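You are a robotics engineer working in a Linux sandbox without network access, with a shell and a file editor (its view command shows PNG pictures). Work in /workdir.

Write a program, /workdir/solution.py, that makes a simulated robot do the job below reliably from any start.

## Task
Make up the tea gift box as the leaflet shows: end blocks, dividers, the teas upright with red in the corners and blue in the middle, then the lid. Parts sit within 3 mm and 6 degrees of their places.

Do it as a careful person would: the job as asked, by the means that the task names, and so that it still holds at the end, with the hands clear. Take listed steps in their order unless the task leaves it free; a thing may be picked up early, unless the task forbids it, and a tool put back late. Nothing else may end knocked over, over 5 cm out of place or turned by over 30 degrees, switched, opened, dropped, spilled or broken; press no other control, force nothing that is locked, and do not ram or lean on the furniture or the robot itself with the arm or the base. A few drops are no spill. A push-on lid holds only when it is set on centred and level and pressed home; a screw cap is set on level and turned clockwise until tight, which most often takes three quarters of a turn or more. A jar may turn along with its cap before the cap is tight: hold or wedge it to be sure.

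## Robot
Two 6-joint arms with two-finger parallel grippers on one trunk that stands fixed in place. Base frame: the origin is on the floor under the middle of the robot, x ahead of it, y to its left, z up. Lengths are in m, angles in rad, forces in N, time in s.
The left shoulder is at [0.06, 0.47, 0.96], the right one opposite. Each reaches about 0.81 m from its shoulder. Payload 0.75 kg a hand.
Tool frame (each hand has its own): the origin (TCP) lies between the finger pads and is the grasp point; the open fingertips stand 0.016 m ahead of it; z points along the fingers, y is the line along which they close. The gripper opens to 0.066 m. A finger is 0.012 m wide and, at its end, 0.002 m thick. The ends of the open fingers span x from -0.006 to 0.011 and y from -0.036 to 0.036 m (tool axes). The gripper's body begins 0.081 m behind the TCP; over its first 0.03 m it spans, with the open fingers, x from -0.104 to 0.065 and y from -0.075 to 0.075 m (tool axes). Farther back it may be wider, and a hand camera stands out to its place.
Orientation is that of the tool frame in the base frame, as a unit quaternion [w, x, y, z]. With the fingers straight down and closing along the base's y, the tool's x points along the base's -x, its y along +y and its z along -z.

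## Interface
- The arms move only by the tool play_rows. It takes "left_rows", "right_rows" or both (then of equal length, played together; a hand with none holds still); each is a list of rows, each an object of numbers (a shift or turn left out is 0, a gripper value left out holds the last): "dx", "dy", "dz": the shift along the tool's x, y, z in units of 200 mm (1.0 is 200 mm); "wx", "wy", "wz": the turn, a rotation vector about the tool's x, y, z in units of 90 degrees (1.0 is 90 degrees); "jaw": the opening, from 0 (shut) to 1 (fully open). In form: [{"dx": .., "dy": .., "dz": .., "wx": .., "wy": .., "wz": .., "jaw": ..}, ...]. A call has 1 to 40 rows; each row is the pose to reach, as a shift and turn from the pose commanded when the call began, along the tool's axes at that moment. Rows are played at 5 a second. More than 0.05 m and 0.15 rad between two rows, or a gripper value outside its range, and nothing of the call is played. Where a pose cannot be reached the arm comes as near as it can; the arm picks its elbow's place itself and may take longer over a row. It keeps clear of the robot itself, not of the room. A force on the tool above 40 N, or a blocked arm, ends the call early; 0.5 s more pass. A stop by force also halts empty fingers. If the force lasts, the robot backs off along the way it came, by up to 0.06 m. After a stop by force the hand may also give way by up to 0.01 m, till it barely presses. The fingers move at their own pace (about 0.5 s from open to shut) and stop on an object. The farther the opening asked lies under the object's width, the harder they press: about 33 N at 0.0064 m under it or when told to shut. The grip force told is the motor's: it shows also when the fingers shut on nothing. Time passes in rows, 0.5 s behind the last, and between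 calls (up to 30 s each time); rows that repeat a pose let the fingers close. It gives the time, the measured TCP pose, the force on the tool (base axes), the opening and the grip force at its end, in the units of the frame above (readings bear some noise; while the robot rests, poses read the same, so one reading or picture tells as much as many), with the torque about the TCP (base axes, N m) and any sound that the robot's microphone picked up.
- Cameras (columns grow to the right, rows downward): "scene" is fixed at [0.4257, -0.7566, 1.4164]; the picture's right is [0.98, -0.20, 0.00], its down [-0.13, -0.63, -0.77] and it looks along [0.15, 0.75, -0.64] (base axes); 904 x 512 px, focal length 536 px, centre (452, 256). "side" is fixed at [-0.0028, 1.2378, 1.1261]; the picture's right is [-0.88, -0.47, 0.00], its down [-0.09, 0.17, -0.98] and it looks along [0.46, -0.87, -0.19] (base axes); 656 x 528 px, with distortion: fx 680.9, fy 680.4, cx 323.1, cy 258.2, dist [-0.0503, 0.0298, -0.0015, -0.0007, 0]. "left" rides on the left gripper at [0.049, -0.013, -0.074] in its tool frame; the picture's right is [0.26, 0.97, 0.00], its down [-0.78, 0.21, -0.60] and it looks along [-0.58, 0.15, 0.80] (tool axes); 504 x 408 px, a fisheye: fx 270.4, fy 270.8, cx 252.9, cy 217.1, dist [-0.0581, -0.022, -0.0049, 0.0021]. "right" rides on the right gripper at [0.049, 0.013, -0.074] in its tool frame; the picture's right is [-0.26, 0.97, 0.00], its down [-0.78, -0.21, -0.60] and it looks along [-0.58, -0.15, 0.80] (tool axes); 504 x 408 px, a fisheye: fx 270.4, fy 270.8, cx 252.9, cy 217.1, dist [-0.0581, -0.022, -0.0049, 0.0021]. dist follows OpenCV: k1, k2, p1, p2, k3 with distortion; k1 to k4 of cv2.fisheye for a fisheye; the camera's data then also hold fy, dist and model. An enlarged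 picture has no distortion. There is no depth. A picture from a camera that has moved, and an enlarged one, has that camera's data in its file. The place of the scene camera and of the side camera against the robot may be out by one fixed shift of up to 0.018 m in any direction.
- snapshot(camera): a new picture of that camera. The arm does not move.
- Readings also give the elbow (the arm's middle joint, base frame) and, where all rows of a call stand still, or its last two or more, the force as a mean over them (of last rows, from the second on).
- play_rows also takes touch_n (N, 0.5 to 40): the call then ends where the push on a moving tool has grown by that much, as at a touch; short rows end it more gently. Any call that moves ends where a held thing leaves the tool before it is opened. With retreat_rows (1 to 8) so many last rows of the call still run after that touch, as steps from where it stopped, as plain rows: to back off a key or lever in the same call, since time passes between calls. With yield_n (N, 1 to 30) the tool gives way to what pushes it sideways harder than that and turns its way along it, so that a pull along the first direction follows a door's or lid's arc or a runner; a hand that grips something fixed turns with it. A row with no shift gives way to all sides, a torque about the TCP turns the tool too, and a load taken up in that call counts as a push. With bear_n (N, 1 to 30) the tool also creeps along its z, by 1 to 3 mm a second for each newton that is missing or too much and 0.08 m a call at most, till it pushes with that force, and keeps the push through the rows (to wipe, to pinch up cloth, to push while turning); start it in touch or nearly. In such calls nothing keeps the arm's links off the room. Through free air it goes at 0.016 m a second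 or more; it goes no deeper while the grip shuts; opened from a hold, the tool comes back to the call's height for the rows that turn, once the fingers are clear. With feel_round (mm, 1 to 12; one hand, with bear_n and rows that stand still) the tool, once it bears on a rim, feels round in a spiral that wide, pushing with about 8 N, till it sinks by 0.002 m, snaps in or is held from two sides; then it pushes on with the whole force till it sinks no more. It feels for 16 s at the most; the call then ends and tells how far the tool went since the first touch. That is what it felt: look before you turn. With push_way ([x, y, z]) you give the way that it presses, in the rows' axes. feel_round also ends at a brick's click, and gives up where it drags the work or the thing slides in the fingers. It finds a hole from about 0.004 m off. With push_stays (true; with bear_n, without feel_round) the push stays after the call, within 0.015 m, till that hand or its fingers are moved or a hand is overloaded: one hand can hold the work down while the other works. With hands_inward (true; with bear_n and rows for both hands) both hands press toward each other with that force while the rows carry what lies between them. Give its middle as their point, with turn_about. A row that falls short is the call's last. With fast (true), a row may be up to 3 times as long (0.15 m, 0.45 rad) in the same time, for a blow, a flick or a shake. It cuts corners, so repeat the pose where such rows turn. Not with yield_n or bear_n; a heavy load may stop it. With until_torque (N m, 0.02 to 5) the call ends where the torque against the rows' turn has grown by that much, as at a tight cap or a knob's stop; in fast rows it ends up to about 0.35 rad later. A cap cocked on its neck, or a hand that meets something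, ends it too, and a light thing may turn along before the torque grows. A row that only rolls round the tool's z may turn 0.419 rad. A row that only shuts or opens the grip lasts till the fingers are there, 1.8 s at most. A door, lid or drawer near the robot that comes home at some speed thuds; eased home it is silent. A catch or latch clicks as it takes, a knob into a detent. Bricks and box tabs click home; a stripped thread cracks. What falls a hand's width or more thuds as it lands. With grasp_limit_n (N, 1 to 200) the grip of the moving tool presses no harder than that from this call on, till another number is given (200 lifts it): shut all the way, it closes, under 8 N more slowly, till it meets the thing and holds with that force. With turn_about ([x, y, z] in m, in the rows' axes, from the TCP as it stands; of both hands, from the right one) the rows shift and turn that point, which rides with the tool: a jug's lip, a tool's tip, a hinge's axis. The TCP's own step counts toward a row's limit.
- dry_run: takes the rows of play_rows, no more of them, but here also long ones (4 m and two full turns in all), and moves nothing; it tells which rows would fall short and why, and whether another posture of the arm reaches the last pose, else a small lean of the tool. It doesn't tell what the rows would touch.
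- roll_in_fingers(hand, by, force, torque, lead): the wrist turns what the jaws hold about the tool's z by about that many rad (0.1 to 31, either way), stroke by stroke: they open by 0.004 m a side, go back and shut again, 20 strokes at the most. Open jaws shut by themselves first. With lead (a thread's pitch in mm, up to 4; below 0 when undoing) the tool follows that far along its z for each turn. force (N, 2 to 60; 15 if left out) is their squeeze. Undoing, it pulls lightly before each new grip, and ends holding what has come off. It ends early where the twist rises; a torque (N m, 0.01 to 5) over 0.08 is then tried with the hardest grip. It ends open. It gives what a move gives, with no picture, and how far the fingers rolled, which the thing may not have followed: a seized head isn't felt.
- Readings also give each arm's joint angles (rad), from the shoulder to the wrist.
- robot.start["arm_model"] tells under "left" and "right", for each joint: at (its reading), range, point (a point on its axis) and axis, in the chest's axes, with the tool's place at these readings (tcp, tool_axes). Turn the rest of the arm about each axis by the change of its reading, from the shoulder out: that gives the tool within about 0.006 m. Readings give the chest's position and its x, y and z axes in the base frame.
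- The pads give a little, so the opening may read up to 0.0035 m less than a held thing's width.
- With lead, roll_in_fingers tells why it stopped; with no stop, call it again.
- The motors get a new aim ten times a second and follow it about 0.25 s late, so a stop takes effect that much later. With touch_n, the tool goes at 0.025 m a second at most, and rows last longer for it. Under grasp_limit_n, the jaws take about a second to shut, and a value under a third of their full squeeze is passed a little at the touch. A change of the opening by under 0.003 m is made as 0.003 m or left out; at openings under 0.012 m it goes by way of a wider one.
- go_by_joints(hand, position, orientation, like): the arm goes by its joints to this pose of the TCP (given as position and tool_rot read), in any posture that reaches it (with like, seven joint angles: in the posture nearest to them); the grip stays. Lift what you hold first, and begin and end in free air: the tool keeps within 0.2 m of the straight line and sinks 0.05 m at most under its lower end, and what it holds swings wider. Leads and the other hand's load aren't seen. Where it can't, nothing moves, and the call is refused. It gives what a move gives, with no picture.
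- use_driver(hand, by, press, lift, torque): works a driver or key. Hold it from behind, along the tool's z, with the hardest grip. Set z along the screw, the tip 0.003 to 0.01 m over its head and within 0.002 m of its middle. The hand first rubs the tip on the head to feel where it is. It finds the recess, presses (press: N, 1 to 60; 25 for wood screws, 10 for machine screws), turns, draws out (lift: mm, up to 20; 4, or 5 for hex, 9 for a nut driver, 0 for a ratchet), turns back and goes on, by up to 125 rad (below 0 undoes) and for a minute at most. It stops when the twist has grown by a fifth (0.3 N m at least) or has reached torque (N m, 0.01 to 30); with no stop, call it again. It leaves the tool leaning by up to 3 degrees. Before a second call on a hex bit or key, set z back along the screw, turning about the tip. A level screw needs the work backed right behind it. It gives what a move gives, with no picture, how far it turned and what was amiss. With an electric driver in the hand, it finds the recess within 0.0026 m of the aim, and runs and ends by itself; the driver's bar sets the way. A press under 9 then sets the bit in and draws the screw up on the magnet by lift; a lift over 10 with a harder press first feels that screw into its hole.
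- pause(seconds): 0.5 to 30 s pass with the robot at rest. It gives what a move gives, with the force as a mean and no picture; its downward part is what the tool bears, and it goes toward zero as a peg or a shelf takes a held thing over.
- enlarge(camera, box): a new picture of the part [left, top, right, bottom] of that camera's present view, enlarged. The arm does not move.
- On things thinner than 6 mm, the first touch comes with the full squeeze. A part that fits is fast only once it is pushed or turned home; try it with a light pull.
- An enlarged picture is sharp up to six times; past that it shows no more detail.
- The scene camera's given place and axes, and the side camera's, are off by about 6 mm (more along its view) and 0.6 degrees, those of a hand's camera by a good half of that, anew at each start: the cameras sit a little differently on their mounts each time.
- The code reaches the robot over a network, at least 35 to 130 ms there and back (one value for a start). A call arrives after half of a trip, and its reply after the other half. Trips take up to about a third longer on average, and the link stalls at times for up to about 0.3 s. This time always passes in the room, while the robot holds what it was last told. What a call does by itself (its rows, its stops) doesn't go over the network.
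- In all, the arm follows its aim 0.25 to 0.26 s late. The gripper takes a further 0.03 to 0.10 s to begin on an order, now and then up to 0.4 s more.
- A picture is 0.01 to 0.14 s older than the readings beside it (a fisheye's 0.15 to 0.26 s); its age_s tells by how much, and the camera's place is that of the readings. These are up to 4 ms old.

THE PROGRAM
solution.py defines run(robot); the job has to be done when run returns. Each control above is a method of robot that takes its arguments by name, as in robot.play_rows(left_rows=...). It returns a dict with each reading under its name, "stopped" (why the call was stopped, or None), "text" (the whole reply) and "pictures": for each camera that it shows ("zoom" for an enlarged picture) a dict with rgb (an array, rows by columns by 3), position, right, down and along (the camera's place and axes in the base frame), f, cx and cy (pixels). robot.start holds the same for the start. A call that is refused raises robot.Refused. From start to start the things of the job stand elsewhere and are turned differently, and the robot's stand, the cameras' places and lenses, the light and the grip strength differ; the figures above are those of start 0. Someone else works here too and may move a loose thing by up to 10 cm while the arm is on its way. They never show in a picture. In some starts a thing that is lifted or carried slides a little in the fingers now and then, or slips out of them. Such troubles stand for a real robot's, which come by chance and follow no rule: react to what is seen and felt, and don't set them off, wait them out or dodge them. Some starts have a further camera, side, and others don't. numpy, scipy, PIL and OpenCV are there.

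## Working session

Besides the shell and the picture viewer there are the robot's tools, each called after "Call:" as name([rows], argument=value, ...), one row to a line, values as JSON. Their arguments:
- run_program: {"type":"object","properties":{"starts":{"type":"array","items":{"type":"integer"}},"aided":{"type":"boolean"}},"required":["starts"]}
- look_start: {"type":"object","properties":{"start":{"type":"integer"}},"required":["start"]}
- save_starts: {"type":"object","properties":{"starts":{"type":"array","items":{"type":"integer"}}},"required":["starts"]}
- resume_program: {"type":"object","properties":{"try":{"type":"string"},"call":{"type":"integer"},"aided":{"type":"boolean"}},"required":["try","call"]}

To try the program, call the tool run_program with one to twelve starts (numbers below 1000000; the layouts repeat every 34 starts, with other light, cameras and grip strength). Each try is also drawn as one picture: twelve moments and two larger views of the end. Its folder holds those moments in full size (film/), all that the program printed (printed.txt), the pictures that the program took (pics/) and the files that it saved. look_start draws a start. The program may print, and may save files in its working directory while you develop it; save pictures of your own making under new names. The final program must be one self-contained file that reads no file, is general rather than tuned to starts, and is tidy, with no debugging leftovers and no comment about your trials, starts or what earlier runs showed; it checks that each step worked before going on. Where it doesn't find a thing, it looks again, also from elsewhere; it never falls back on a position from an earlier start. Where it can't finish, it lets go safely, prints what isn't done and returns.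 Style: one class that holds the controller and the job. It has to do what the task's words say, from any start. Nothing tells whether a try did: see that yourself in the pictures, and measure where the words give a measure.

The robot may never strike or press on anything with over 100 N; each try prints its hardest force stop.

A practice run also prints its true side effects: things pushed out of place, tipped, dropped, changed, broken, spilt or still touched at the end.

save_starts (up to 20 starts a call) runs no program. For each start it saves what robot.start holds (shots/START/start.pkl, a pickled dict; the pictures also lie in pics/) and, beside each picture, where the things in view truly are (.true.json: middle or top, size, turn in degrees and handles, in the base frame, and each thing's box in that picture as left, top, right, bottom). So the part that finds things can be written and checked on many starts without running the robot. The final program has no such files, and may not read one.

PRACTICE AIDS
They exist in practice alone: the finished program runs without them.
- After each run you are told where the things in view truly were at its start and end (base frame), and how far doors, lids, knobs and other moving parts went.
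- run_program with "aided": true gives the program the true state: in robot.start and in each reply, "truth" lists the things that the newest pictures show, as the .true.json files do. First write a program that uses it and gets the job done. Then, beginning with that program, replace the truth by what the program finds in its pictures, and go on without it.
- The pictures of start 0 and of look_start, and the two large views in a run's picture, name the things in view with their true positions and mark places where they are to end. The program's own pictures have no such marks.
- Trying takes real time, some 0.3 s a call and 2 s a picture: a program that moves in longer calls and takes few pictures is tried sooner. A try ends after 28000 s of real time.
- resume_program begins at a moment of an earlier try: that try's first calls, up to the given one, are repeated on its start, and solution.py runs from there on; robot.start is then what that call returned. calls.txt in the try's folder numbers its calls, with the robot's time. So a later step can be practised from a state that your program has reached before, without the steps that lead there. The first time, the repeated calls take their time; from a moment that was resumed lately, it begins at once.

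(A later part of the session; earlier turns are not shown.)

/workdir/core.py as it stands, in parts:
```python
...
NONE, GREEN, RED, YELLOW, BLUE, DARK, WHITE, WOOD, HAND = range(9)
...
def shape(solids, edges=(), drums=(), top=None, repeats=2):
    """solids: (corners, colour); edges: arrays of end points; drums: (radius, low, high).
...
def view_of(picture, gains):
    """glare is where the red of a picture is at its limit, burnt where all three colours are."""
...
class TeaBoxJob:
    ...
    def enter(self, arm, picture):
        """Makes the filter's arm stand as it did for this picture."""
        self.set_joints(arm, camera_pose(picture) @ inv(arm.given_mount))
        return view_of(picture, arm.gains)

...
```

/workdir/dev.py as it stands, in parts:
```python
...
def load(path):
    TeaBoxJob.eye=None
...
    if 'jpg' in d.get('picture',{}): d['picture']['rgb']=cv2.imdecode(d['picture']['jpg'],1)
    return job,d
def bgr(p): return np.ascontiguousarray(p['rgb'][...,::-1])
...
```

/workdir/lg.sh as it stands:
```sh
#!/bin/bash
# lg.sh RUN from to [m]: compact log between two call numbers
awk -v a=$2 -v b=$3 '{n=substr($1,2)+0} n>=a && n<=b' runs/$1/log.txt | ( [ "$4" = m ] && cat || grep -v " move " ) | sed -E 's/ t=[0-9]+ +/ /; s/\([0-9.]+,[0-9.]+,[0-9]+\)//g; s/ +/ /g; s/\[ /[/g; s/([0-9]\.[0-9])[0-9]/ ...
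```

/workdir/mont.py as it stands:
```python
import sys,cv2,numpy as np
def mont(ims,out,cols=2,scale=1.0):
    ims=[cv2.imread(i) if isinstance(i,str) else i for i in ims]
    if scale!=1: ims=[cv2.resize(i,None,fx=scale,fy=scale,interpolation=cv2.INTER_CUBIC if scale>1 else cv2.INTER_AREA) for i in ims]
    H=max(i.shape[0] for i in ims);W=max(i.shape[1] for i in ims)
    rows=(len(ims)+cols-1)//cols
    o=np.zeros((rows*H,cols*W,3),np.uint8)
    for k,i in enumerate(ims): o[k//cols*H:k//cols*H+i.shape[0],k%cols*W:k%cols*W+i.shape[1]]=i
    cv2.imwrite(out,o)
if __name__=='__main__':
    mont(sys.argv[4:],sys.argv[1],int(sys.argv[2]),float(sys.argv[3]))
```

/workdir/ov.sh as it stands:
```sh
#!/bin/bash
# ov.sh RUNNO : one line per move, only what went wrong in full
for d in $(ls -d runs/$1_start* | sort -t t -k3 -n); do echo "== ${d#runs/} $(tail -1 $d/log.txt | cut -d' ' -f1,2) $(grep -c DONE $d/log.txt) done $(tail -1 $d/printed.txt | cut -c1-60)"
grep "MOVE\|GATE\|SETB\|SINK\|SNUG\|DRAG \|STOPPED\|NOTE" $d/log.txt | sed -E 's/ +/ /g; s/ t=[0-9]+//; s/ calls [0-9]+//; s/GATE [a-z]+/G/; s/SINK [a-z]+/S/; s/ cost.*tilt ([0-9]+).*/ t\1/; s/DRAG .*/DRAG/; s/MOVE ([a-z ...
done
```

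Call:
run_program(starts=[135,136,137,138,139,140,141,142,143,144,145,146])

```text
start 135: the program ran to its end; ended at 1073 s after 994 calls; force stops 0; side effects: none; picture: runs/041_start135/film.png
truly, at the start (base frame, m): tea gift box middle [0.549, 0.052, 0.76], turned 97.0 degrees; grooved end block middle [0.639, -0.08, 0.768], turned 88.0 degrees; grooved end block middle [0.603, -0.16, 0.768], turned 72.0 degrees; long divider middle [0.303, 0.332, 0.768], turned -93.0 degrees; cross divider middle [0.335, 0.33, 0.768], turned -93.0 degrees; long divider middle [0.367, 0.328, 0.768], turned -93.0 degrees; cross divider middle [0.399, 0.326, 0.768], turned -93.0 degrees; little tea carton middle [0.321, -0.35, 0.766], turned -180.0 degrees; tea tube middle [0.313, -0.022, 0.766], turned 48.0 degrees; little tea carton middle [0.318, -0.16, 0.766], turned 92.0 degrees; tea tube middle [0.426, -0.072, 0.766], turned -173.0 degrees; little tea carton middle [0.549, -0.419, 0.766], turned 37.0 degrees; tea tube middle [0.725, -0.239, 0.766], turned -115.0 degrees; little tea carton middle [0.446, -0.394, 0.766], turned 139.0 degrees; tea tube middle [0.39, -0.286, 0.766], turned 25.0 degrees; little tea carton middle [0.653, -0.298, 0.766], turned -65.0 degrees
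truly, at the end (base frame, m): tea gift box middle [0.389, -0.016, 0.76], turned -57.0 degrees; grooved end block middle [0.347, 0.046, 0.772], turned 123.0 degrees; grooved end block middle [0.431, -0.081, 0.772], turned -57.0 degrees; long divider middle [0.409, -0.005, 0.762], turned -56.0 degrees; cross divider middle [0.376, 0.002, 0.762], turned 33.0 degrees; long divider middle [0.369, -0.031, 0.762], turned -56.0 degrees; cross divider middle [0.402, -0.038, 0.762], turned 34.0 degrees; little tea carton middle [0.376, -0.083, 0.77], turned -57.0 degrees; tea tube middle [0.428, 0.009, 0.77], turned 37.0 degrees; little tea carton middle [0.454, -0.029, 0.77], turned 124.0 degrees; tea tube middle [0.35, -0.043, 0.77], turned -169.0 degrees; little tea carton middle [0.388, -0.019, 0.77], turned 34.0 degrees; tea tube middle [0.362, 0.021, 0.77], turned -60.0 degrees; little tea carton middle [0.323, -0.004, 0.77], turned -147.0 degrees; tea tube middle [0.415, -0.056, 0.77], turned 103.0 degrees; little tea carton middle [0.402, 0.047, 0.77], turned -56.0 degrees
The gift box is made up.

start 136: the program ran to its end; ended at 1141 s after 1018 calls; force stops 0; side effects: none; picture: runs/041_start136/film.png
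truly, at the start (base frame, m): tea gift box middle [0.53, 0.131, 0.76], turned -30.0 degrees; grooved end block middle [0.699, 0.091, 0.768], turned 22.0 degrees; grooved end block middle [0.699, -0.129, 0.768], turned -76.0 degrees; long divider middle [0.407, 0.381, 0.768], turned -99.0 degrees; cross divider middle [0.438, 0.376, 0.768], turned -99.0 degrees; long divider middle [0.47, 0.371, 0.768], turned -99.0 degrees; cross divider middle [0.502, 0.366, 0.768], turned -99.0 degrees; little tea carton middle [0.416, -0.375, 0.766], turned -68.0 degrees; tea tube middle [0.593, -0.057, 0.766], turned 158.0 degrees; little tea carton middle [0.705, -0.269, 0.766], turned 84.0 degrees; tea tube middle [0.491, -0.064, 0.766], turned -93.0 degrees; little tea carton middle [0.612, -0.373, 0.766], turned -101.0 degrees; tea tube middle [0.575, -0.281, 0.766], turned 64.0 degrees; little tea carton middle [0.426, -0.125, 0.766], turned 89.0 degrees; tea tube middle [0.431, -0.284, 0.766], turned 129.0 degrees; little tea carton middle [0.582, -0.138, 0.766], turned -157.0 degrees
truly, at the end (base frame, m): tea gift box middle [0.466, -0.041, 0.76], turned 77.0 degrees; grooved end block middle [0.484, 0.034, 0.772], turned 77.0 degrees; grooved end block middle [0.45, -0.117, 0.772], turned -103.0 degrees; long divider middle [0.444, -0.035, 0.762], turned 77.0 degrees; cross divider middle [0.462, -0.063, 0.762], turned -13.0 degrees; long divider middle [0.49, -0.045, 0.762], turned 77.0 degrees; cross divider middle [0.472, -0.018, 0.762], turned -13.0 degrees; little tea carton middle [0.502, -0.099, 0.77], turned -13.0 degrees; tea tube middle [0.477, 0.005, 0.77], turned -177.0 degrees; little tea carton middle [0.524, -0.006, 0.77], turned 167.0 degrees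; tea tube middle [0.421, -0.031, 0.77], turned -90.0 degrees; little tea carton middle [0.467, -0.04, 0.77], turned -12.0 degrees; tea tube middle [0.513, -0.051, 0.77], turned 96.0 degrees; little tea carton middle [0.41, -0.078, 0.77], turned 168.0 degrees; tea tube middle [0.457, -0.087, 0.77], turned 171.0 degrees; little tea carton middle [0.433, 0.017, 0.77], turned -103.0 degrees
Setback: the blue does not go in
Setback: the red is not seen where it should be
The gift box is made up.

start 137: the program ran to its end; ended at 1009 s after 892 calls; force stops 0; side effects: none; picture: runs/041_start137/film.png
truly, at the start (base frame, m): tea gift box middle [0.503, 0.043, 0.76], turned 119.0 degrees; grooved end block middle [0.538, -0.121, 0.768], turned -81.0 degrees; grooved end block middle [0.564, -0.184, 0.768], turned -98.0 degrees; long divider middle [0.321, 0.311, 0.768], turned -73.0 degrees; cross divider middle [0.352, 0.321, 0.768], turned -73.0 degrees; long divider middle [0.382, 0.33, 0.768], turned -73.0 degrees; cross divider middle [0.413, 0.339, 0.768], turned -73.0 degrees; little tea carton middle [0.513, -0.252, 0.766], turned -113.0 degrees; tea tube middle [0.367, -0.333, 0.766], turned 167.0 degrees; little tea carton middle [0.506, -0.327, 0.766], turned -176.0 degrees; tea tube middle [0.339, -0.199, 0.766], turned 131.0 degrees; little tea carton middle [0.332, -0.473, 0.766], turned 179.0 degrees; tea tube middle [0.357, -0.112, 0.766], turned -155.0 degrees; little tea carton middle [0.351, 0.12, 0.766], turned -176.0 degrees; tea tube middle [0.599, -0.248, 0.766], turned -46.0 degrees; little tea carton middle [0.29, 0.027, 0.766], turned -143.0 degrees
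truly, at the end (base frame, m): tea gift box middle [0.437, -0.016, 0.76], turned 162.0 degrees; grooved end block middle [0.51, -0.039, 0.772], turned -18.0 degrees; grooved end block middle [0.363, 0.007, 0.772], turned 162.0 degrees; long divider middle [0.443, 0.007, 0.762], turned 162.0 degrees; cross divider middle [0.458, -0.023, 0.762], turned -107.0 degrees; long divider middle [0.429, -0.038, 0.762], turned 162.0 degrees; cross divider middle [0.414, -0.008, 0.762], turned -107.0 degrees; little tea carton middle [0.466, -0.075, 0.77], turned 162.0 degrees; tea tube middle [0.48, -0.03, 0.77], turned 157.0 degrees; little tea carton middle [0.378, -0.047, 0.77], turned 163.0 degrees; tea tube middle [0.391, -0.001, 0.77], turned 99.0 degrees; little tea carton middle [0.436, -0.016, 0.77], turned -108.0 degrees; tea tube middle [0.421, -0.061, 0.77], turned -165.0 degrees; little tea carton middle [0.406, 0.043, 0.77], turned -108.0 degrees; tea tube middle [0.449, 0.028, 0.77], turned -17.0 degrees; little tea carton middle [0.495, 0.015, 0.77], turned -109.0 degrees
Setback: the yellow has moved
The gift box is made up.

start 138: the program ran to its end; ended at 1134 s after 1065 calls; force stops 0; side effects: none; picture: runs/041_start138/film.png
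truly, at the start (base frame, m): tea gift box middle [0.568, 0.108, 0.76], turned -50.0 degrees; grooved end block middle [0.485, -0.111, 0.768], turned 94.0 degrees; grooved end block middle [0.504, -0.385, 0.768], turned 97.0 degrees; long divider middle [0.351, 0.328, 0.768], turned -78.0 degrees; cross divider middle [0.382, 0.335, 0.768], turned -78.0 degrees; long divider middle [0.413, 0.341, 0.768], turned -78.0 degrees; cross divider middle [0.445, 0.348, 0.768], turned -78.0 degrees; little tea carton middle [0.465, -0.199, 0.766], turned -21.0 degrees; tea tube middle [0.36, -0.012, 0.766], turned 82.0 degrees; little tea carton middle [0.302, -0.213, 0.766], turned 157.0 degrees; tea tube middle [0.324, -0.307, 0.766], turned 84.0 degrees; little tea carton middle [0.766, -0.303, 0.766], turned -47.0 degrees; tea tube middle [0.373, -0.104, 0.766], turned -27.0 degrees; little tea carton middle [0.503, -0.454, 0.766], turned -13.0 degrees; tea tube middle [0.444, -0.309, 0.766], turned -18.0 degrees; little tea carton middle [0.643, -0.327, 0.766], turned -62.0 degrees
truly, at the end (base frame, m): tea gift box middle [0.364, -0.008, 0.76], turned 85.0 degrees; grooved end block middle [0.371, 0.067, 0.772], turned 85.0 degrees; grooved end block middle [0.359, -0.085, 0.772], turned -95.0 degrees; long divider middle [0.341, -0.007, 0.762], turned 86.0 degrees; cross divider middle [0.363, -0.033, 0.762], turned -5.0 degrees; long divider middle [0.388, -0.011, 0.762], turned 86.0 degrees; cross divider middle [0.366, 0.014, 0.762], turned -5.0 degrees; little tea carton middle [0.415, 0.034, 0.77], turned 86.0 degrees; tea tube middle [0.36, -0.057, 0.77], turned 137.0 degrees; little tea carton middle [0.407, -0.06, 0.77], turned 175.0 degrees; tea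 tube middle [0.367, 0.038, 0.77], turned 109.0 degrees; little tea carton middle [0.363, -0.009, 0.77], turned 176.0 degrees; tea tube middle [0.411, -0.012, 0.77], turned -23.0 degrees; little tea carton middle [0.313, -0.053, 0.77], turned 86.0 degrees; tea tube middle [0.317, -0.005, 0.77], turned 35.0 degrees; little tea carton middle [0.321, 0.042, 0.77], turned -4.0 degrees
Setback: the yellow is not seen where it should be
Setback: the yellow is not seen where it should be
The gift box is made up.

start 139: the program ran to its end; ended at 1087 s after 1027 calls; force stops 0; side effects: none; picture: runs/041_start139/film.png
truly, at the start (base frame, m): tea gift box middle [0.496, 0.148, 0.76], turned 1.0 degrees; grooved end block middle [0.642, 0.015, 0.768], turned -10.0 degrees; grooved end block middle [0.572, -0.185, 0.768], turned 133.0 degrees; long divider middle [0.387, 0.344, 0.768], turned -94.0 degrees; cross divider middle [0.419, 0.341, 0.768], turned -94.0 degrees; long divider middle [0.451, 0.339, 0.768], turned -94.0 degrees; cross divider middle [0.483, 0.337, 0.768], turned -94.0 degrees; little tea carton middle [0.498, -0.313, 0.766], turned 129.0 degrees; tea tube middle [0.745, -0.338, 0.766], turned 68.0 degrees; little tea carton middle [0.351, -0.356, 0.766], turned 112.0 degrees; tea tube middle [0.515, 0.0, 0.766], turned -156.0 degrees; little tea carton middle [0.617, -0.329, 0.766], turned -168.0 degrees; tea tube middle [0.423, -0.07, 0.766], turned -177.0 degrees; little tea carton middle [0.59, -0.437, 0.766], turned 127.0 degrees; tea tube middle [0.439, -0.21, 0.766], turned 137.0 degrees; little tea carton middle [0.469, -0.48, 0.766], turned 35.0 degrees
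truly, at the end (base frame, m): tea gift box middle [0.438, -0.03, 0.76], turned -83.0 degrees; grooved end block middle [0.447, -0.106, 0.772], turned -83.0 degrees; grooved end block middle [0.428, 0.047, 0.772], turned 97.0 degrees; long divider middle [0.461, -0.027, 0.762], turned -83.0 degrees; cross divider middle [0.434, -0.006, 0.762], turned 7.0 degrees; long divider middle [0.414, -0.032, 0.762], turned -83.0 degrees; cross divider middle [0.44, -0.053, 0.762], turned 7.0 degrees; little tea carton middle [0.397, -0.083, 0.77], turned -172.0 degrees; tea tube middle [0.431, 0.017, 0.77], turned 118.0 degrees; little tea carton middle [0.49, -0.071, 0.77], turned -172.0 degrees; tea tube middle [0.444, -0.076, 0.77], turned -96.0 degrees; little tea carton middle [0.439, -0.031, 0.77], turned -173.0 degrees; tea tube middle [0.483, -0.024, 0.77], turned 167.0 degrees; little tea carton middle [0.385, 0.012, 0.77], turned -83.0 degrees; tea tube middle [0.391, -0.035, 0.77], turned 152.0 degrees; little tea carton middle [0.48, 0.024, 0.77], turned -173.0 degrees
Setback: stopped in row 4 (right hand): the held thing left the tool; the commanded pose is now the measured one
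The gift box is made up.

start 140: the program ran to its end; ended at 995 s after 957 calls; force stops 0; side effects: none; picture: runs/041_start140/film.png
truly, at the start (base frame, m): tea gift box middle [0.401, 0.038, 0.76], turned 159.0 degrees; grooved end block middle [0.581, -0.11, 0.768], turned 85.0 degrees; grooved end block middle [0.572, -0.171, 0.768], turned -97.0 degrees; long divider middle [0.296, 0.312, 0.768], turned -91.0 degrees; cross divider middle [0.328, 0.312, 0.768], turned -91.0 degrees; long divider middle [0.36, 0.311, 0.768], turned -91.0 degrees; cross divider middle [0.392, 0.31, 0.768], turned -91.0 degrees; little tea carton middle [0.458, -0.268, 0.766], turned -108.0 degrees; tea tube middle [0.458, -0.162, 0.766], turned 173.0 degrees; little tea carton middle [0.554, -0.29, 0.766], turned 110.0 degrees; tea tube middle [0.398, -0.374, 0.766], turned -111.0 degrees; little tea carton middle [0.505, -0.373, 0.766], turned 97.0 degrees; tea tube middle [0.574, -0.383, 0.766], turned -93.0 degrees; little tea carton middle [0.372, -0.126, 0.766], turned 38.0 degrees; tea tube middle [0.647, -0.336, 0.766], turned -80.0 degrees; little tea carton middle [0.336, -0.458, 0.766], turned -162.0 degrees
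truly, at the end (base frame, m): tea gift box middle [0.391, -0.015, 0.76], turned 164.0 degrees; grooved end block middle [0.317, 0.006, 0.772], turned 163.0 degrees; grooved end block middle [0.465, -0.038, 0.772], turned -16.0 degrees; long divider middle [0.383, -0.038, 0.762], turned -17.0 degrees; cross divider middle [0.413, -0.022, 0.762], turned -108.0 degrees; long divider middle [0.397, 0.007, 0.762], turned -17.0 degrees; cross divider middle [0.368, -0.009, 0.762], turned -107.0 degrees; little tea carton middle [0.45, 0.015, 0.77], turned -106.0 degrees; tea tube middle [0.378, -0.06, 0.77], turned 172.0 degrees; little tea carton middle [0.36, 0.043, 0.77], turned 164.0 degrees; tea tube middle [0.404, 0.03, 0.77], turned -67.0 degrees; little tea carton middle [0.391, -0.015, 0.77], turned 165.0 degrees; tea tube middle [0.347, 0.0, 0.77], turned -100.0 degrees; little tea carton middle [0.42, -0.074, 0.77], turned -17.0 degrees; tea tube middle [0.436, -0.028, 0.77], turned -88.0 degrees; little tea carton middle [0.331, -0.047, 0.77], turned 163.0 degrees
The gift box is made up.

start 141: the program ran to its end; ended at 1217 s after 1121 calls; force stops 0; side effects: none; picture: runs/041_start141/film.png
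truly, at the start (base frame, m): tea gift box middle [0.585, 0.132, 0.76], turned 84.0 degrees; grooved end block middle [0.388, 0.093, 0.768], turned -3.0 degrees; grooved end block middle [0.65, -0.119, 0.768], turned -10.0 degrees; long divider middle [0.341, 0.303, 0.768], turned -92.0 degrees; cross divider middle [0.373, 0.302, 0.768], turned -92.0 degrees; long divider middle [0.405, 0.301, 0.768], turned -92.0 degrees; cross divider middle [0.437, 0.3, 0.768], turned -92.0 degrees; little tea carton middle [0.56, -0.155, 0.766], turned 26.0 degrees; tea tube middle [0.373, -0.132, 0.766], turned -11.0 degrees; little tea carton middle [0.42, -0.325, 0.766], turned 109.0 degrees; tea tube middle [0.426, -0.044, 0.766], turned -81.0 degrees; little tea carton middle [0.694, -0.346, 0.766], turned -37.0 degrees; tea tube middle [0.652, -0.266, 0.766], turned -95.0 degrees; little tea carton middle [0.417, -0.221, 0.766], turned -67.0 degrees; tea tube middle [0.524, -0.257, 0.766], turned 90.0 degrees; little tea carton middle [0.346, -0.044, 0.766], turned -7.0 degrees
truly, at the end (base frame, m): tea gift box middle [0.44, 0.072, 0.76], turned 42.0 degrees; grooved end block middle [0.498, 0.123, 0.772], turned 42.0 degrees; grooved end block middle [0.383, 0.02, 0.772], turned -139.0 degrees; long divider middle [0.456, 0.054, 0.762], turned -139.0 degrees; cross divider middle [0.458, 0.087, 0.762], turned -49.0 degrees; long divider middle [0.425, 0.089, 0.762], turned -139.0 degrees; cross divider middle [0.423, 0.056, 0.762], turned -48.0 degrees; little tea carton middle [0.444, 0.139, 0.77], turned 131.0 degrees; tea tube middle [0.476, 0.103, 0.77], turned 96.0 degrees; little tea carton middle [0.436, 0.005, 0.77], turned 131.0 degrees; tea tube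 middle [0.471, 0.037, 0.77], turned -77.0 degrees; little tea carton middle [0.44, 0.073, 0.77], turned 42.0 degrees; tea tube middle [0.408, 0.107, 0.77], turned -49.0 degrees; little tea carton middle [0.507, 0.066, 0.77], turned 41.0 degrees; tea tube middle [0.407, 0.04, 0.77], turned 118.0 degrees; little tea carton middle [0.374, 0.077, 0.77], turned -48.0 degrees
Setback: the long does not go in
Setback: the yellow has moved
The gift box is made up.

start 142: the program ran to its end; ended at 1017 s after 927 calls; force stops 0; side effects: none; picture: runs/041_start142/film.png
truly, at the start (base frame, m): tea gift box middle [0.498, -0.017, 0.76], turned 87.0 degrees; grooved end block middle [0.577, -0.227, 0.768], turned 107.0 degrees; grooved end block middle [0.646, -0.42, 0.768], turned -111.0 degrees; long divider middle [0.31, 0.214, 0.768], turned -81.0 degrees; cross divider middle [0.342, 0.219, 0.768], turned -81.0 degrees; long divider middle [0.374, 0.225, 0.768], turned -81.0 degrees; cross divider middle [0.405, 0.23, 0.768], turned -81.0 degrees; little tea carton middle [0.367, -0.303, 0.766], turned -108.0 degrees; tea tube middle [0.316, -0.227, 0.766], turned -57.0 degrees; little tea carton middle [0.51, -0.38, 0.766], turned 112.0 degrees; tea tube middle [0.345, -0.522, 0.766], turned -27.0 degrees; little tea carton middle [0.383, -0.437, 0.766], turned 27.0 degrees; tea tube middle [0.289, -0.38, 0.766], turned -72.0 degrees; little tea carton middle [0.363, -0.032, 0.766], turned -112.0 degrees; tea tube middle [0.42, -0.194, 0.766], turned 87.0 degrees; little tea carton middle [0.604, -0.541, 0.766], turned -115.0 degrees
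truly, at the end (base frame, m): tea gift box middle [0.441, -0.036, 0.76], turned 127.0 degrees; grooved end block middle [0.395, 0.026, 0.772], turned 127.0 degrees; grooved end block middle [0.488, -0.097, 0.772], turned -53.0 degrees; long divider middle [0.46, -0.022, 0.762], turned -53.0 degrees; cross divider middle [0.428, -0.017, 0.762], turned -142.0 degrees; long divider middle [0.423, -0.05, 0.762], turned -53.0 degrees; cross divider middle [0.456, -0.055, 0.762], turned -142.0 degrees; little tea carton middle [0.451, 0.03, 0.77], turned 36.0 degrees; tea tube middle [0.47, -0.075, 0.77], turned 5.0 degrees; little tea carton middle [0.378, -0.027, 0.77], turned -145.0 degrees; tea tube middle [0.412, 0.003, 0.77], turned 83.0 degrees; little tea carton middle [0.441, -0.036, 0.77], turned 37.0 degrees; tea tube middle [0.479, -0.008, 0.77], turned 77.0 degrees; little tea carton middle [0.432, -0.102, 0.77], turned 127.0 degrees; tea tube middle [0.404, -0.065, 0.77], turned 71.0 degrees; little tea carton middle [0.508, -0.046, 0.77], turned -53.0 degrees
The gift box is made up.

start 143: the program ran to its end; ended at 1057 s after 964 calls; force stops 0; side effects: none; picture: runs/041_start143/film.png
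truly, at the start (base frame, m): tea gift box middle [0.429, -0.055, 0.76], turned -98.0 degrees; grooved end block middle [0.574, -0.189, 0.768], turned -83.0 degrees; grooved end block middle [0.463, -0.274, 0.768], turned -103.0 degrees; long divider middle [0.306, 0.206, 0.768], turned -98.0 degrees; cross divider middle [0.337, 0.202, 0.768], turned -98.0 degrees; long divider middle [0.369, 0.197, 0.768], turned -98.0 degrees; cross divider middle [0.401, 0.193, 0.768], turned -98.0 degrees; little tea carton middle [0.323, -0.397, 0.766], turned 7.0 degrees; tea tube middle [0.47, -0.344, 0.766], turned -61.0 degrees; little tea carton middle [0.627, -0.385, 0.766], turned -24.0 degrees; tea tube middle [0.511, -0.495, 0.766], turned 42.0 degrees; little tea carton middle [0.633, -0.482, 0.766], turned 149.0 degrees; tea tube middle [0.609, -0.102, 0.766], turned 57.0 degrees; little tea carton middle [0.411, -0.465, 0.766], turned 8.0 degrees; tea tube middle [0.303, -0.485, 0.766], turned 121.0 degrees; little tea carton middle [0.319, -0.253, 0.766], turned -93.0 degrees
truly, at the end (base frame, m): tea gift box middle [0.387, -0.1, 0.76], turned -12.0 degrees; grooved end block middle [0.463, -0.118, 0.772], turned -12.0 degrees; grooved end block middle [0.312, -0.085, 0.772], turned 168.0 degrees; long divider middle [0.393, -0.078, 0.762], turned -12.0 degrees; cross divider middle [0.365, -0.096, 0.762], turned 78.0 degrees; long divider middle [0.383, -0.124, 0.762], turned -12.0 degrees; cross divider middle [0.411, -0.106, 0.762], turned 78.0 degrees; little tea carton middle [0.333, -0.137, 0.77], turned -10.0 degrees; tea tube middle [0.378, -0.147, 0.77], turned -21.0 degrees; little tea carton middle [0.443, -0.064, 0.77], turned -12.0 degrees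; tea tube middle [0.342, -0.09, 0.77], turned 53.0 degrees; little tea carton middle [0.388, -0.1, 0.77], turned 168.0 degrees; tea tube middle [0.397, -0.055, 0.77], turned 83.0 degrees; little tea carton middle [0.423, -0.156, 0.77], turned -12.0 degrees; tea tube middle [0.434, -0.11, 0.77], turned 145.0 degrees; little tea carton middle [0.351, -0.043, 0.77], turned -102.0 degrees
Setback: the box is not seen where it should be
Setback: the box has moved
The gift box is made up.

start 144: the program ran to its end; ended at 1017 s after 975 calls; force stops 0; side effects: none; picture: runs/041_start144/film.png
truly, at the start (base frame, m): tea gift box middle [0.583, 0.002, 0.76], turned 105.0 degrees; grooved end block middle [0.407, -0.023, 0.768], turned -160.0 degrees; grooved end block middle [0.609, -0.168, 0.768], turned 94.0 degrees; long divider middle [0.325, 0.177, 0.768], turned -70.0 degrees; cross divider middle [0.355, 0.188, 0.768], turned -70.0 degrees; long divider middle [0.385, 0.199, 0.768], turned -70.0 degrees; cross divider middle [0.415, 0.21, 0.768], turned -70.0 degrees; little tea carton middle [0.558, -0.229, 0.766], turned 173.0 degrees; tea tube middle [0.329, 0.03, 0.766], turned 123.0 degrees; little tea carton middle [0.588, -0.476, 0.766], turned -68.0 degrees; tea tube middle [0.494, -0.494, 0.766], turned 155.0 degrees; little tea carton middle [0.426, -0.149, 0.766], turned 174.0 degrees; tea tube middle [0.352, -0.338, 0.766], turned 123.0 degrees; little tea carton middle [0.349, -0.186, 0.766], turned -161.0 degrees; tea tube middle [0.498, -0.298, 0.766], turned 112.0 degrees; little tea carton middle [0.312, -0.111, 0.766], turned -4.0 degrees
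truly, at the end (base frame, m): tea gift box middle [0.478, -0.022, 0.76], turned 54.0 degrees; grooved end block middle [0.433, -0.085, 0.772], turned -126.0 degrees; grooved end block middle [0.524, 0.039, 0.772], turned 54.0 degrees; long divider middle [0.459, -0.009, 0.762], turned -126.0 degrees; cross divider middle [0.465, -0.042, 0.762], turned 144.0 degrees; long divider middle [0.498, -0.037, 0.762], turned -126.0 degrees; cross divider middle [0.492, -0.004, 0.762], turned -36.0 degrees; little tea carton middle [0.468, 0.043, 0.77], turned -126.0 degrees; tea tube middle [0.442, 0.005, 0.77], turned 117.0 degrees; little tea carton middle [0.414, -0.033, 0.77], turned -36.0 degrees; tea tube middle [0.517, -0.051, 0.77], turned -151.0 degrees; little tea carton middle [0.478, -0.022, 0.77], turned 144.0 degrees; tea tube middle [0.507, 0.016, 0.77], turned 45.0 degrees; little tea carton middle [0.544, -0.013, 0.77], turned -35.0 degrees; tea tube middle [0.452, -0.061, 0.77], turned 136.0 degrees; little tea carton middle [0.489, -0.089, 0.77], turned -35.0 degrees
The gift box is made up.

start 145: the program ran to its end; ended at 880 s after 861 calls; force stops 0; side effects: none; picture: runs/041_start145/film.png
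truly, at the start (base frame, m): tea gift box middle [0.501, 0.015, 0.76], turned -167.0 degrees; grooved end block middle [0.411, 0.147, 0.768], turned -83.0 degrees; grooved end block middle [0.392, -0.201, 0.768], turned 104.0 degrees; long divider middle [0.333, 0.303, 0.768], turned -78.0 degrees; cross divider middle [0.364, 0.31, 0.768], turned -78.0 degrees; long divider middle [0.395, 0.317, 0.768], turned -78.0 degrees; cross divider middle [0.427, 0.324, 0.768], turned -78.0 degrees; little tea carton middle [0.327, -0.362, 0.766], turned -72.0 degrees; tea tube middle [0.31, 0.001, 0.766], turned 108.0 degrees; little tea carton middle [0.483, -0.343, 0.766], turned -101.0 degrees; tea tube middle [0.63, -0.335, 0.766], turned -149.0 degrees; little tea carton middle [0.632, -0.257, 0.766], turned -46.0 degrees; tea tube middle [0.37, -0.454, 0.766], turned 78.0 degrees; little tea carton middle [0.535, -0.141, 0.766], turned -74.0 degrees; tea tube middle [0.508, -0.243, 0.766], turned -139.0 degrees; little tea carton middle [0.42, -0.383, 0.766], turned -3.0 degrees
truly, at the end (base frame, m): tea gift box middle [0.42, -0.023, 0.76], turned -114.0 degrees; grooved end block middle [0.451, 0.046, 0.772], turned 66.0 degrees; grooved end block middle [0.388, -0.094, 0.772], turned -114.0 degrees; long divider middle [0.441, -0.033, 0.762], turned -114.0 degrees; cross divider middle [0.43, -0.002, 0.762], turned 156.0 degrees; long divider middle [0.398, -0.014, 0.762], turned -114.0 degrees; cross divider middle [0.41, -0.045, 0.762], turned 156.0 degrees; little tea carton middle [0.443, -0.087, 0.77], turned -24.0 degrees; tea tube middle [0.438, 0.019, 0.77], turned 113.0 degrees; little tea carton middle [0.395, 0.039, 0.77], turned -23.0 degrees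; tea tube middle [0.462, -0.042, 0.77], turned -128.0 degrees; little tea carton middle [0.418, -0.024, 0.77], turned -24.0 degrees; tea tube middle [0.376, -0.004, 0.77], turned 136.0 degrees; little tea carton middle [0.48, 0.0, 0.77], turned -24.0 degrees; tea tube middle [0.399, -0.066, 0.77], turned -118.0 degrees; little tea carton middle [0.356, -0.049, 0.77], turned 66.0 degrees
The gift box is made up.

start 146: the program ran to its end; ended at 118 s after 60 calls; force stops 0; side effects: none; picture: runs/041_start146/film.png
truly, at the start (base frame, m): tea gift box middle [0.587, 0.028, 0.76], turned 83.0 degrees; grooved end block middle [0.459, 0.008, 0.768], turned 179.0 degrees; grooved end block middle [0.548, -0.254, 0.768], turned 25.0 degrees; long divider middle [0.383, 0.307, 0.768], turned -65.0 degrees; cross divider middle [0.412, 0.32, 0.768], turned -65.0 degrees; long divider middle [0.441, 0.334, 0.768], turned -65.0 degrees; cross divider middle [0.47, 0.347, 0.768], turned -65.0 degrees; little tea carton middle [0.373, -0.461, 0.766], turned 153.0 degrees; tea tube middle [0.387, 0.114, 0.766], turned 69.0 degrees; little tea carton middle [0.39, 0.014, 0.766], turned 71.0 degrees; tea tube middle [0.466, -0.158, 0.766], turned 128.0 degrees; little tea carton middle [0.483, -0.489, 0.766], turned -67.0 degrees; tea tube middle [0.347, -0.097, 0.766], turned -8.0 degrees; little tea carton middle [0.688, -0.401, 0.766], turned 88.0 degrees; tea tube middle [0.568, -0.404, 0.766], turned 20.0 degrees; little tea carton middle [0.388, -0.216, 0.766], turned -1.0 degrees
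truly, at the end (base frame, m): tea gift box middle [0.626, -0.19, 0.76], turned 117.0 degrees; grooved end block middle [0.459, 0.008, 0.768], turned 179.0 degrees; grooved end block middle [0.514, -0.27, 0.748], turned 163.0 degrees; long divider middle [0.383, 0.307, 0.768], turned -65.0 degrees; cross divider middle [0.412, 0.32, 0.768], turned -65.0 degrees; long divider middle [0.441, 0.334, 0.768], turned -65.0 degrees; cross divider middle [0.47, 0.347, 0.768], turned -65.0 degrees; little tea carton middle [0.373, -0.461, 0.766], turned 153.0 degrees; tea tube middle [0.387, 0.114, 0.766], turned 69.0 degrees; little tea carton middle [0.39, 0.014, 0.766], turned 71.0 degrees; tea tube middle [0.466, -0.158, 0.766], turned 128.0 degrees; little tea carton middle [0.483, -0.489, 0.766], turned -67.0 degrees; tea tube middle [0.347, -0.097, 0.766], turned -8.0 degrees; little tea carton middle [0.688, -0.401, 0.766], turned 88.0 degrees; tea tube middle [0.568, -0.404, 0.766], turned 20.0 degrees; little tea carton middle [0.388, -0.216, 0.766], turned -1.0 degrees
Traceback (most recent call last):
  File "solution.py", line 2281, in run
    job.do_job()
    ~~~~~~~~~~^^
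  File "solution.py", line 2033, in do_job
    self.step()
    ~~~~~~~~~^^
  File "solution.py", line 2263, in step
    super().step()
    ~~~~~~~~~~~~^^
  File "solution.py", line 2011, in step
    self.move_box(places)
    ~~~~~~~~~~~~~^^^^^^^^
  File "solution.py", line 1948, in move_box
    site = self.choose_site(places, effort * EXTRA_MOVE)
  File "solution.py", line 1519, in choose_site
    best = np.argmin(np.r_[0, costs] + self.site_costs(np.concatenate([[self.box.pose], sites]), places))
                                       ~~~~~~~~~~~~~~~^^^^^^^^^^^^^^^^^^^^^^^^^^^^^^^^^^^^^^^^^^^^^^^^^^
  File "solution.py", line 1496, in site_costs
    picks = np.array([self.fetch_costs(thing) for thing in self.spare(kind)])
ValueError: setting an array element with a sequence. The requested array has an inhomogeneous shape after 2 dimensions. The detected shape was (2, 2) + inhomogeneous part.
```

```bash
cd /workdir && ./ov.sh 041; W=220 ./lg.sh 041_start146 20 70 m
```

```text
== 041_start135 #994 t=1073 18 done The gift box is made up.
 DRAG blo DRAG blo DRAG
  #187 M lon l3 t7 | G 67 X | G 67 ok | G 54 X | G 54 ok | S 5 ok | NOTE survey left 1 ['lid']
  #263 M lon l2 t7 | G 67 X | G 67 ok | G 54 ok | S 5 ok
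 cro cro stage-yel stage-yel DRAG yel yel yel yel blu red red red red lid
== 041_start136 #1018 t=1141 20 done The gift box is made up.
 DRAG stage-blo blo stage-blo blo lon
  #251 M lon l3 t7 | G 67 X | G 67 ok | G 54 ok | S 5 ok
 cro cro stage-yel DRAG stage-red DRAG yel yel yel yel
  #688 M blu r10 t21 | G 60 ok | G 40 ok | S 17 X | !blue does not go in | NOTE again 1 | G 60 ok | G 40 ok | S 17 ok
 red red red
  #911 M red r12 t35 | !red is not seen | NOTE survey right 1 ['red']
 red lid
== 041_start137 #892 t=1009 16 done The gift box is made up.
 blo DRAG blo DRAG lon
  #224 M lon l3 t7 | G 67 ok | G 54 X | G 54 ok | S 5 ok
 cro cro DRAG yel yel
  #507 M yel r8 t28 | !yellow has moved
 yel yel blu red red red red lid
== 041_start138 #1065 t=1134 20 done The gift box is made up.
 DRAG blo stage-blo blo lon SNUG lon cro cro stage-yel DRAG
  #432 M yel r7 t14 | G 60 ok | G 40 ok | !yellow is not seen | NOTE again 1 | G 60 ok | G 40 ok | !yellow is not seen | NOTE again 2
 DRAG yel yel yel yel stage-blu blu red red red red lid
== 041_start139 #1027 t=1087 20 done The gift box is made up.
 stage-yel DRAG blo DRAG stage-blo blo DRAG lon lon cro cro stage-yel stage-yel DRAG yel yel yel yel blu
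  #756 M red r12 t0 | STOP | !SLIP | NOTE survey right 1 ['red']
 red red red
  #916 M red r13 t28 | G 60 ok | G 40 X | G 40 X | G 40 ok | S 17 ok
 lid
== 041_start140 #957 t=995 17 done The gift box is made up.
 blo blo
  #131 M lon l2 t7 | G 67 X | G 67 X | G 67 X | G 67 X | G 67 ok | G 54 ok | S 5 ok
  #228 M lon l3 t14 | G 67 ok | G 54 X | G 54 ok | S 5 ok
 cro
  #340 M cro l4 t14 | G 40 X | G 40 X | G 40 ok | G 22 ok | S 5 ok
 stage-red DRAG yel yel yel yel blu red red red red lid
== 041_start141 #1121 t=1216 19 done The gift box is made up.
 blo DRAG stage-blo blo DRAG
  #187 M lon l2 t14 | G 67 X | G 67 X | G 67 ok | G 54 ok | S 5 ok
  #263 M lon l3 t14 | G 67 ok | G 54 ok | S 5 X | !long does not go in | NOTE again 1 | G 67 ok | G 54 ok | S 5 ok
 DRAG cro
  #425 M cro l4 t14 | G 40 X | G 40 ok | G 22 ok | S 5 ok
 stage-yel DRAG yel yel
  #642 M yel l8 t28 | !yellow has moved
  #650 M yel r8 t35 | G 60 ok | G 40 X | G 40 ok | S 9 ok
 yel
  #759 M blu r10 t35 | G 60 ok | G 40 X | G 40 X | G 40 ok | S 21 ok
 red
  #874 M red r14 t21 | G 60 ok | G 40 X | G 40 X | G 40 ok | S 17 ok
 stage-red
  #968 M red l11 t14 | G 60 ok | G 40 X | G 40 ok | S 17 ok
 red lid
== 041_start142 #927 t=1017 17 done The gift box is made up.
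 DRAG blo blo stage-red DRAG lon lon cro cro DRAG yel yel yel yel
  #627 M blu r10 t7 | G 60 ok | G 40 X | G 40 X | G 40 ok | S 21 ok
 red red red red lid
== 041_start143 #964 t=1056 16 done The gift box is made up.
  #44 DRAG | !box is not seen
  #51 DRAG | !box has moved
 DRAG blo blo DRAG
  #174 M lon l2 t21 | G 67 X | G 67 X | G 67 ok | G 54 ok | S 5 ok
 SNUG
  #265 M lon l3 t21 | G 67 ok | G 54 X | G 54 X | G 54 ok | S 5 ok
 DRAG cro cro DRAG yel yel yel yel
  #676 M blu r10 t7 | G 60 ok | G 40 X | G 40 ok | S 21 ok
 red red red red lid
== 041_start144 #975 t=1017 17 done The gift box is made up.
 DRAG blo stage-blo blo DRAG lon lon DRAG cro cro yel yel yel yel
  #635 M blu r10 t21 | G 60 ok | G 40 X | G 40 X | G 40 X | G 40 X | G 40 X | G 40 ok | S 25 ok
  #728 M red r12 t14 | G 60 ok | G 40 X | G 40 ok | S 17 ok
 red red red lid
== 041_start145 #861 t=880 16 done The gift box is made up.
 DRAG blo blo DRAG lon lon cro cro DRAG yel yel yel yel blu red red red red lid
== 041_start146 #60 t=117 0 done ValueError: setting an array element with a sequence. The re
 DRAG
#20 move r 6 L0.2 miss [0.2 -1.0 0.2] F [1.7, 1.2, -6.4] 
#23 move r 8 L0.2 miss [0.0 -0.4 0.6] F [1.3, 0.3, 5.9] 
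#26 move r 7 L0.2 miss [0. 0.3 2.5] F [8.8, -0.2, -1.4] 
#29 move r 7 L0.2 miss [-1.4 -0.1 -0.6] F [13.3, 1.6, 4.9] 
#32 move r 10 L0.2 miss [0.6 -0.2 -0.7] F [8.6, -5.1, 3.6] 
#32 look r box blo rac red lid yel 
#32 look r box blo red yel yel lid red yel 
#32 look r blo box blo lid 
#32 look r blo red 
#32 look r blo box blo red yel yel yel red 
#33 move l 12 L0.2 miss [1.1 -1.2 -0.3] F [-9.7, 4.0, -0.5] 
#35 look l rac lid box 
#35 SIDE rack [0.4 0.3] -65 evidence 6.0
#36 move l 12 L0.2 miss [0.0 -1.1 0.8] F [7.8, 4.1, 1.2] 
#37 move r 17 L0.2 miss [-1.0 1.7 -0.4] F [-11.1, -13.5, -0.1] 
#39 look r blo box red yel 
#39 SIDE block [0.4 0.0] -1 evidence 4.2
#40 move r 7 L0.2 miss [0.9 -3.3 -0.5] F [-0.8, 0.6, -8.2] 
#42 look r blo yel yel red 
#42 SIDE block [0.5 -0.2] 25 evidence -2.3
#43 eye E: 
#43 look s blo lid rac lon lon red red cro cro 
#44 eye E: 
#44 look s blo lid rac lon lon cro red cro yel 
#44 DRAG [0.5 0.0] 83.0662189648411 -> [0.6 -0.1] 115.476624251124
#45 move r 11 L0.2 miss [-0.9 1. -1.4] F [-17.2, -15.7, 2.4] 
#48 eye E: box 
#48 look r box blo red 
#49 move r 2 L0.7 miss [-0.8 -0.2 -0.6] F [3.9, 3.2, 4.7] 
#52 eye E: box 
#52 look r box blo yel 
#53 move r 1 L0.6 miss [-0.1 0.0 -0.6] F [0.8, 1.5, 4.1] 
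#54 jaws r 0 -> 2.5 14.4
#55 move r 20 L0 miss [-1.1 2.4 -0.9] F [-19.6, -4.6, 4.1] 
#56 jaws r 22 -> 21.6 0.1
#57 move r 3 L0.3 miss [-0.6 -1.0 -0.5] F [0.7, 0.6, -8.1] 
#60 eye E: box 
#60 look r box blo!NO** red 
#60 DRAGGED [4.7 1.1 0. 0. 0. 1.8]
```

View /workdir/runs/041_start146/film.png

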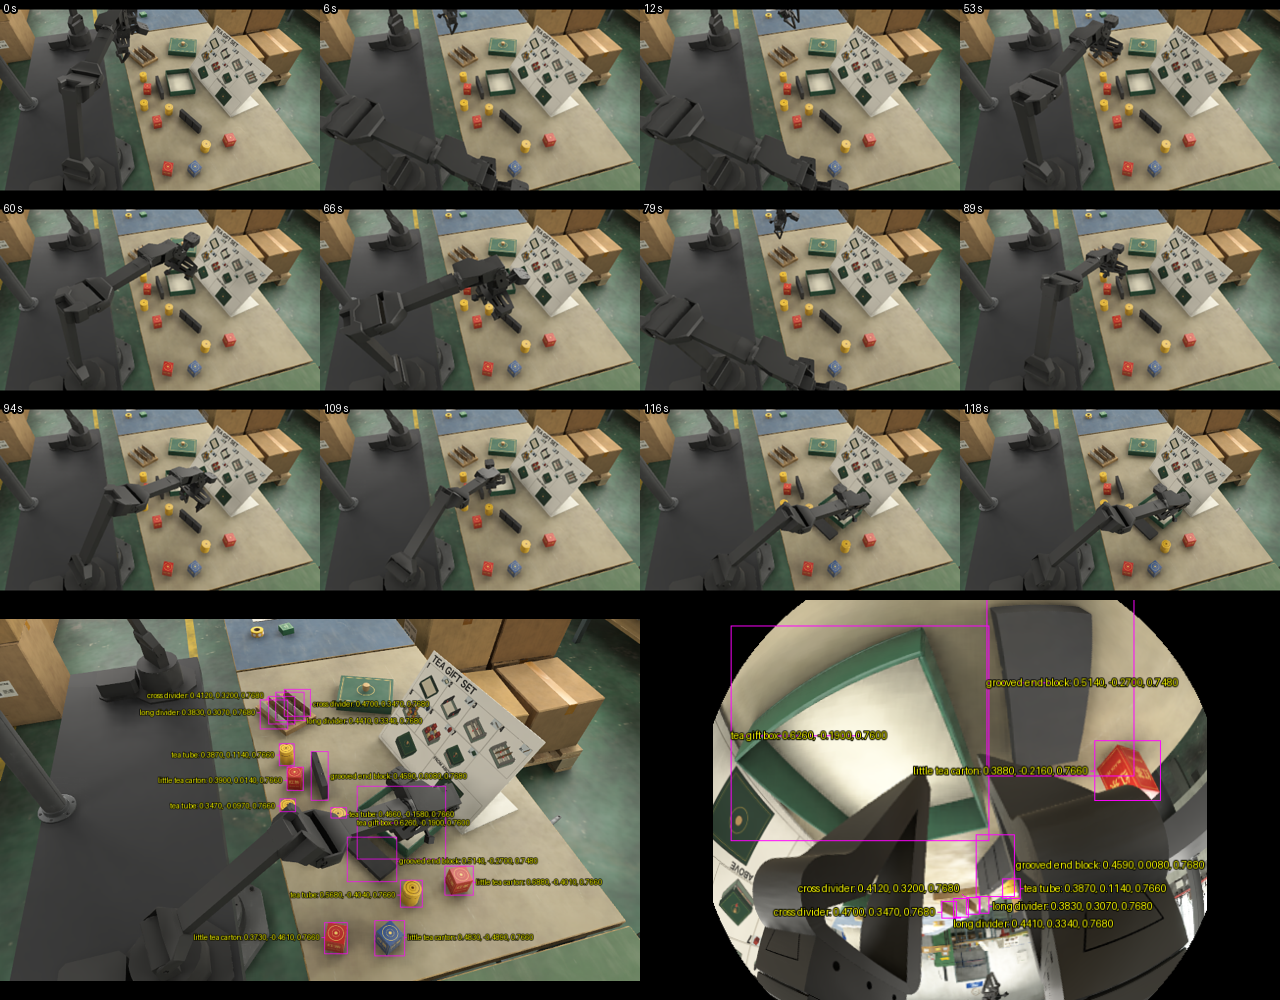

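```bash
cd /workdir && awk '{n=substr($1,2)+0} n>=455 && n<=482' runs/041_start138/log.txt | sed -E 's/ t=[0-9]+ +/ /; s/ +/ /g; s/\[ /[/g; s/([0-9]\.[0-9])[0-9]+\b([] ])/\1\2/g' | cut -c1-240; cat dev.py; ls runs/041_start138/st | sed -n '150,160p'
```

```text
#455 move r 1 L0.6 miss [0.0 0. -0.0] F [1.7, 2.3, 4.4] 
#456 move r 1 L0 miss [-0. -0.0 -0.0] F [2.1, 1.7, 4.6] 
#459 eye E: box(0.98,0.9,2) | in hand [0.9 0.1 1.3 -0.2 0.6 0.4] seat [1.0 1.0 49.0 0.0 0.1 -0.1]
#459 look r yel(0.99,0.7,5) box(0.85,0.9,8) blo(0.95,1.0,5) cro(0.99,1.0,4) | in hand [0.9 0.1 1.4 -0.3 0.7 0.6] seat [1.6 0.5 49.2 -0.1 0.1 0.4]
#459 GATE yellow 60 ok calls 9
#460 move r 1 L0.3 miss [-0.8 0.5 0.4] F [12.1, 16.7, -3.7] 
#463 eye E: box(0.99,0.9,2) | in hand [0.9 0.1 1.4 -0.3 0.7 0.6] seat [-0.6 1.4 48.8 -0.0 0.1 0.3]
#463 look r yel(0.99,0.7,5) box(0.86,0.9,8) blo(0.92,1.0,5) cro(0.99,1.0,4) | in hand [0.9 0.1 1.4 -0.2 0.7 0.6] seat [-0.5 1.2 48.9 -0. 0.2 0.3]
#464 move r 1 L0.6 miss [0.0 -0.1 -0.5] F [1.9, 3.4, 4.4] 
#465 move r 1 L0 miss [1.2 -0.4 0.2] F [1.8, 2.4, 4.8] 
#468 eye E: box(0.98,1.0,2) | in hand [0.9 0.1 1.4 -0.2 0.7 0.6] seat [-0.8 -0.9 30.2 0.0 0.2 -0.1]
#468 look r yel(0.95,0.6,4) box(0.91,0.9,7) blo(0.95,1.0,5) cro(0.99,1.0,3) | in hand [0.8 0.1 1.5 -0.1 0.5 0.2] seat [-0.9 -0.6 30.2 0.2 0.5 -0.1]
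#468 GATE yellow 40 ok calls 9
#469 move r 4 L0 miss [0.5 -1.3 -0.1] F [1.7, 2.0, 4.2] 
#472 eye E: box(0.98,1.0,2) | in hand [0.8 0.1 1.5 -0.1 0.5 0.2] seat [-1.0 -0.6 14.5 0.0 0.3 0.3]
#472 look r yel(0.97,0.5,3) box(0.96,0.9,6) blo(0.98,0.9,5) cro(1.00,1.0,2) | in hand [0.8 0.1 1.4 -0.1 0.5 0.2] seat [-0.8 -0.6 14.6 0.0 0.4 0.3]
#473 move r 4 L0 miss [1.2 -0.8 0.3 ] F [1.4, 1.2, 7.9] 
#476 eye E: box(0.99,1.0,2) | in hand [0.8 0.1 1.4 -0.1 0.5 0.2] seat [0.5 -0.9 0.8 -0.0 0.0 0.2]
#476 look r yel?(0.98,0.3,2)** box(0.99,0.9,5) blo(0.96,1.0,4) cro(0.97,1.0,2) lon(0.93,1.0,3) | in hand [0.8 0.1 1.4 -0.1 0.5 0.2] seat [0.3 -1.1 1.1 -0.2 0.1 0.2 ]
#479 eye E: box(0.97,1.0,2) | in hand [0.8 0.1 1.4 -0.1 0.5 0.2] seat [0.5 -1.1 1.1 -0.2 0.1 0.1]
#479 look r yel?(0.98,0.3,2)** box(0.98,0.9,5) blo(0.96,0.9,4) cro(0.98,1.0,2) lon(0.93,1.0,3) | in hand [0.8 0.1 1.4 -0.1 0.5 0.2] seat [0.3 -1.1 1.1 -0.2 0.1 0.1]
#479 SETBACK the yellow is not seen where it should be
#481 STEP 6
#481 NOTE again 1
#482 move r 3 L0.3 miss [0.6 0.1 1.0] F [0.9, 1.1, -7.5] 
import os
os.environ['OMP_NUM_THREADS']='1'; os.environ['OPENBLAS_NUM_THREADS']='1'
import pickle,sys,time,json,glob,copy
_src=''.join(open(f).read() for f in sorted(glob.glob('/workdir/src/*.py')))
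open('/workdir/core.py','w').write(_src)
exec(compile(_src,'/workdir/core.py','exec'))
cv2.setNumThreads(1)
from mont import mont
np.set_printoptions(precision=2,suppress=True,linewidth=200)
U6=np.array([MM]*3+[DEG]*3)
def kind_of(i,t):
    n=t['name']
    return {'tea gift box':'box','grooved end block':'block','long divider':'long','cross divider':'cross','tea tube':'yellow'}.get(n) or ('blue' if i==11 else 'red')
def true_things(truth): return [(kind_of(i,t),flat(*t['centre'][:2],(t['yaw']+180*('block' in t['name']))*DEG,t['foot_top_z'][0]-.74)) for i,t in enumerate(truth)]
def draw(im,m,col=None,txt=None):
    pass
    if txt: p=m.samples.pixel.mean(0); cv2.putText(im,txt,(int(p[0])-25,int(p[1])),0,.42,(0,0,0),3); cv2.putText(im,txt,(int(p[0])-25,int(p[1])),0,.42,(255,255,0),1)
class Refused(Exception): pass
sys.modules['__main__'].Refused=Refused
def load(path):
    TeaBoxJob.eye=None
    d=pickle.load(open(path,'rb')); job=TeaBoxJob.__new__(TeaBoxJob); vars(job).update(d['state']); job.robot=None; job.troubles=(Setback,)
    for t in job.things: t.form=FULL_RACK if t.kind=='rack' and len(t.form.solids)>1 else SHAPES[t.kind] if not getattr(t.form,'upright',None) else ON_END if t.form.high[2]>0.1 else LYING[t.kind]
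    if 'jpg' in d.get('picture',{}): d['picture']['rgb']=cv2.imdecode(d['picture']['jpg'],1)
    return job,d
def bgr(p): return np.ascontiguousarray(p['rgb'][...,::-1])
def wire(job,arm,view,im,col=(0,255,255)):
    back=inv(job.camera(arm))
    for t in job.things:
        if t.lost: continue
        s=visible_edges(view,(t.form,back@job.where(t)),job.scene(arm,[t]))
        for p in s.pixel: cv2.circle(im,(int(p[0]*16),int(p[1]*16)),10,col,-1,cv2.LINE_AA,4)
    return im
look0419.pkl
look0420.pkl
look0423.pkl
look0424.pkl
look0431.pkl
look0432.pkl
look0436.pkl
look0439.pkl
look0446.pkl
look0449.pkl
look0450.pkl
```

```bash
cd /workdir && cat > t_one.py <<'E'
from dev import *
ims=[]
for p in sys.argv[2:]:
    job,d=load(f'runs/{sys.argv[1]}/st/look{int(p):04d}.pkl')
    arm=job.eye if d['arm']=='scene' else [a for a in job.arms if a.name==d['arm']][0]
    view=view_of(d['picture'],arm.gains) if arm is job.eye else job.enter(arm,d['picture'])
    im=bgr(d['picture']); ims.append(im.copy())
    ims.append(cv2.cvtColor((view.maps[YELLOW]*255).astype(np.uint8),cv2.COLOR_GRAY2BGR))
h=min(i.shape[0] for i in ims)
cv2.imwrite('v/one.png',np.hstack([cv2.resize(i,None,fx=480/i.shape[0],fy=480/i.shape[0]) for i in ims]))
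E
python t_one.py 041_start138 476
```

```text
(no output)
```

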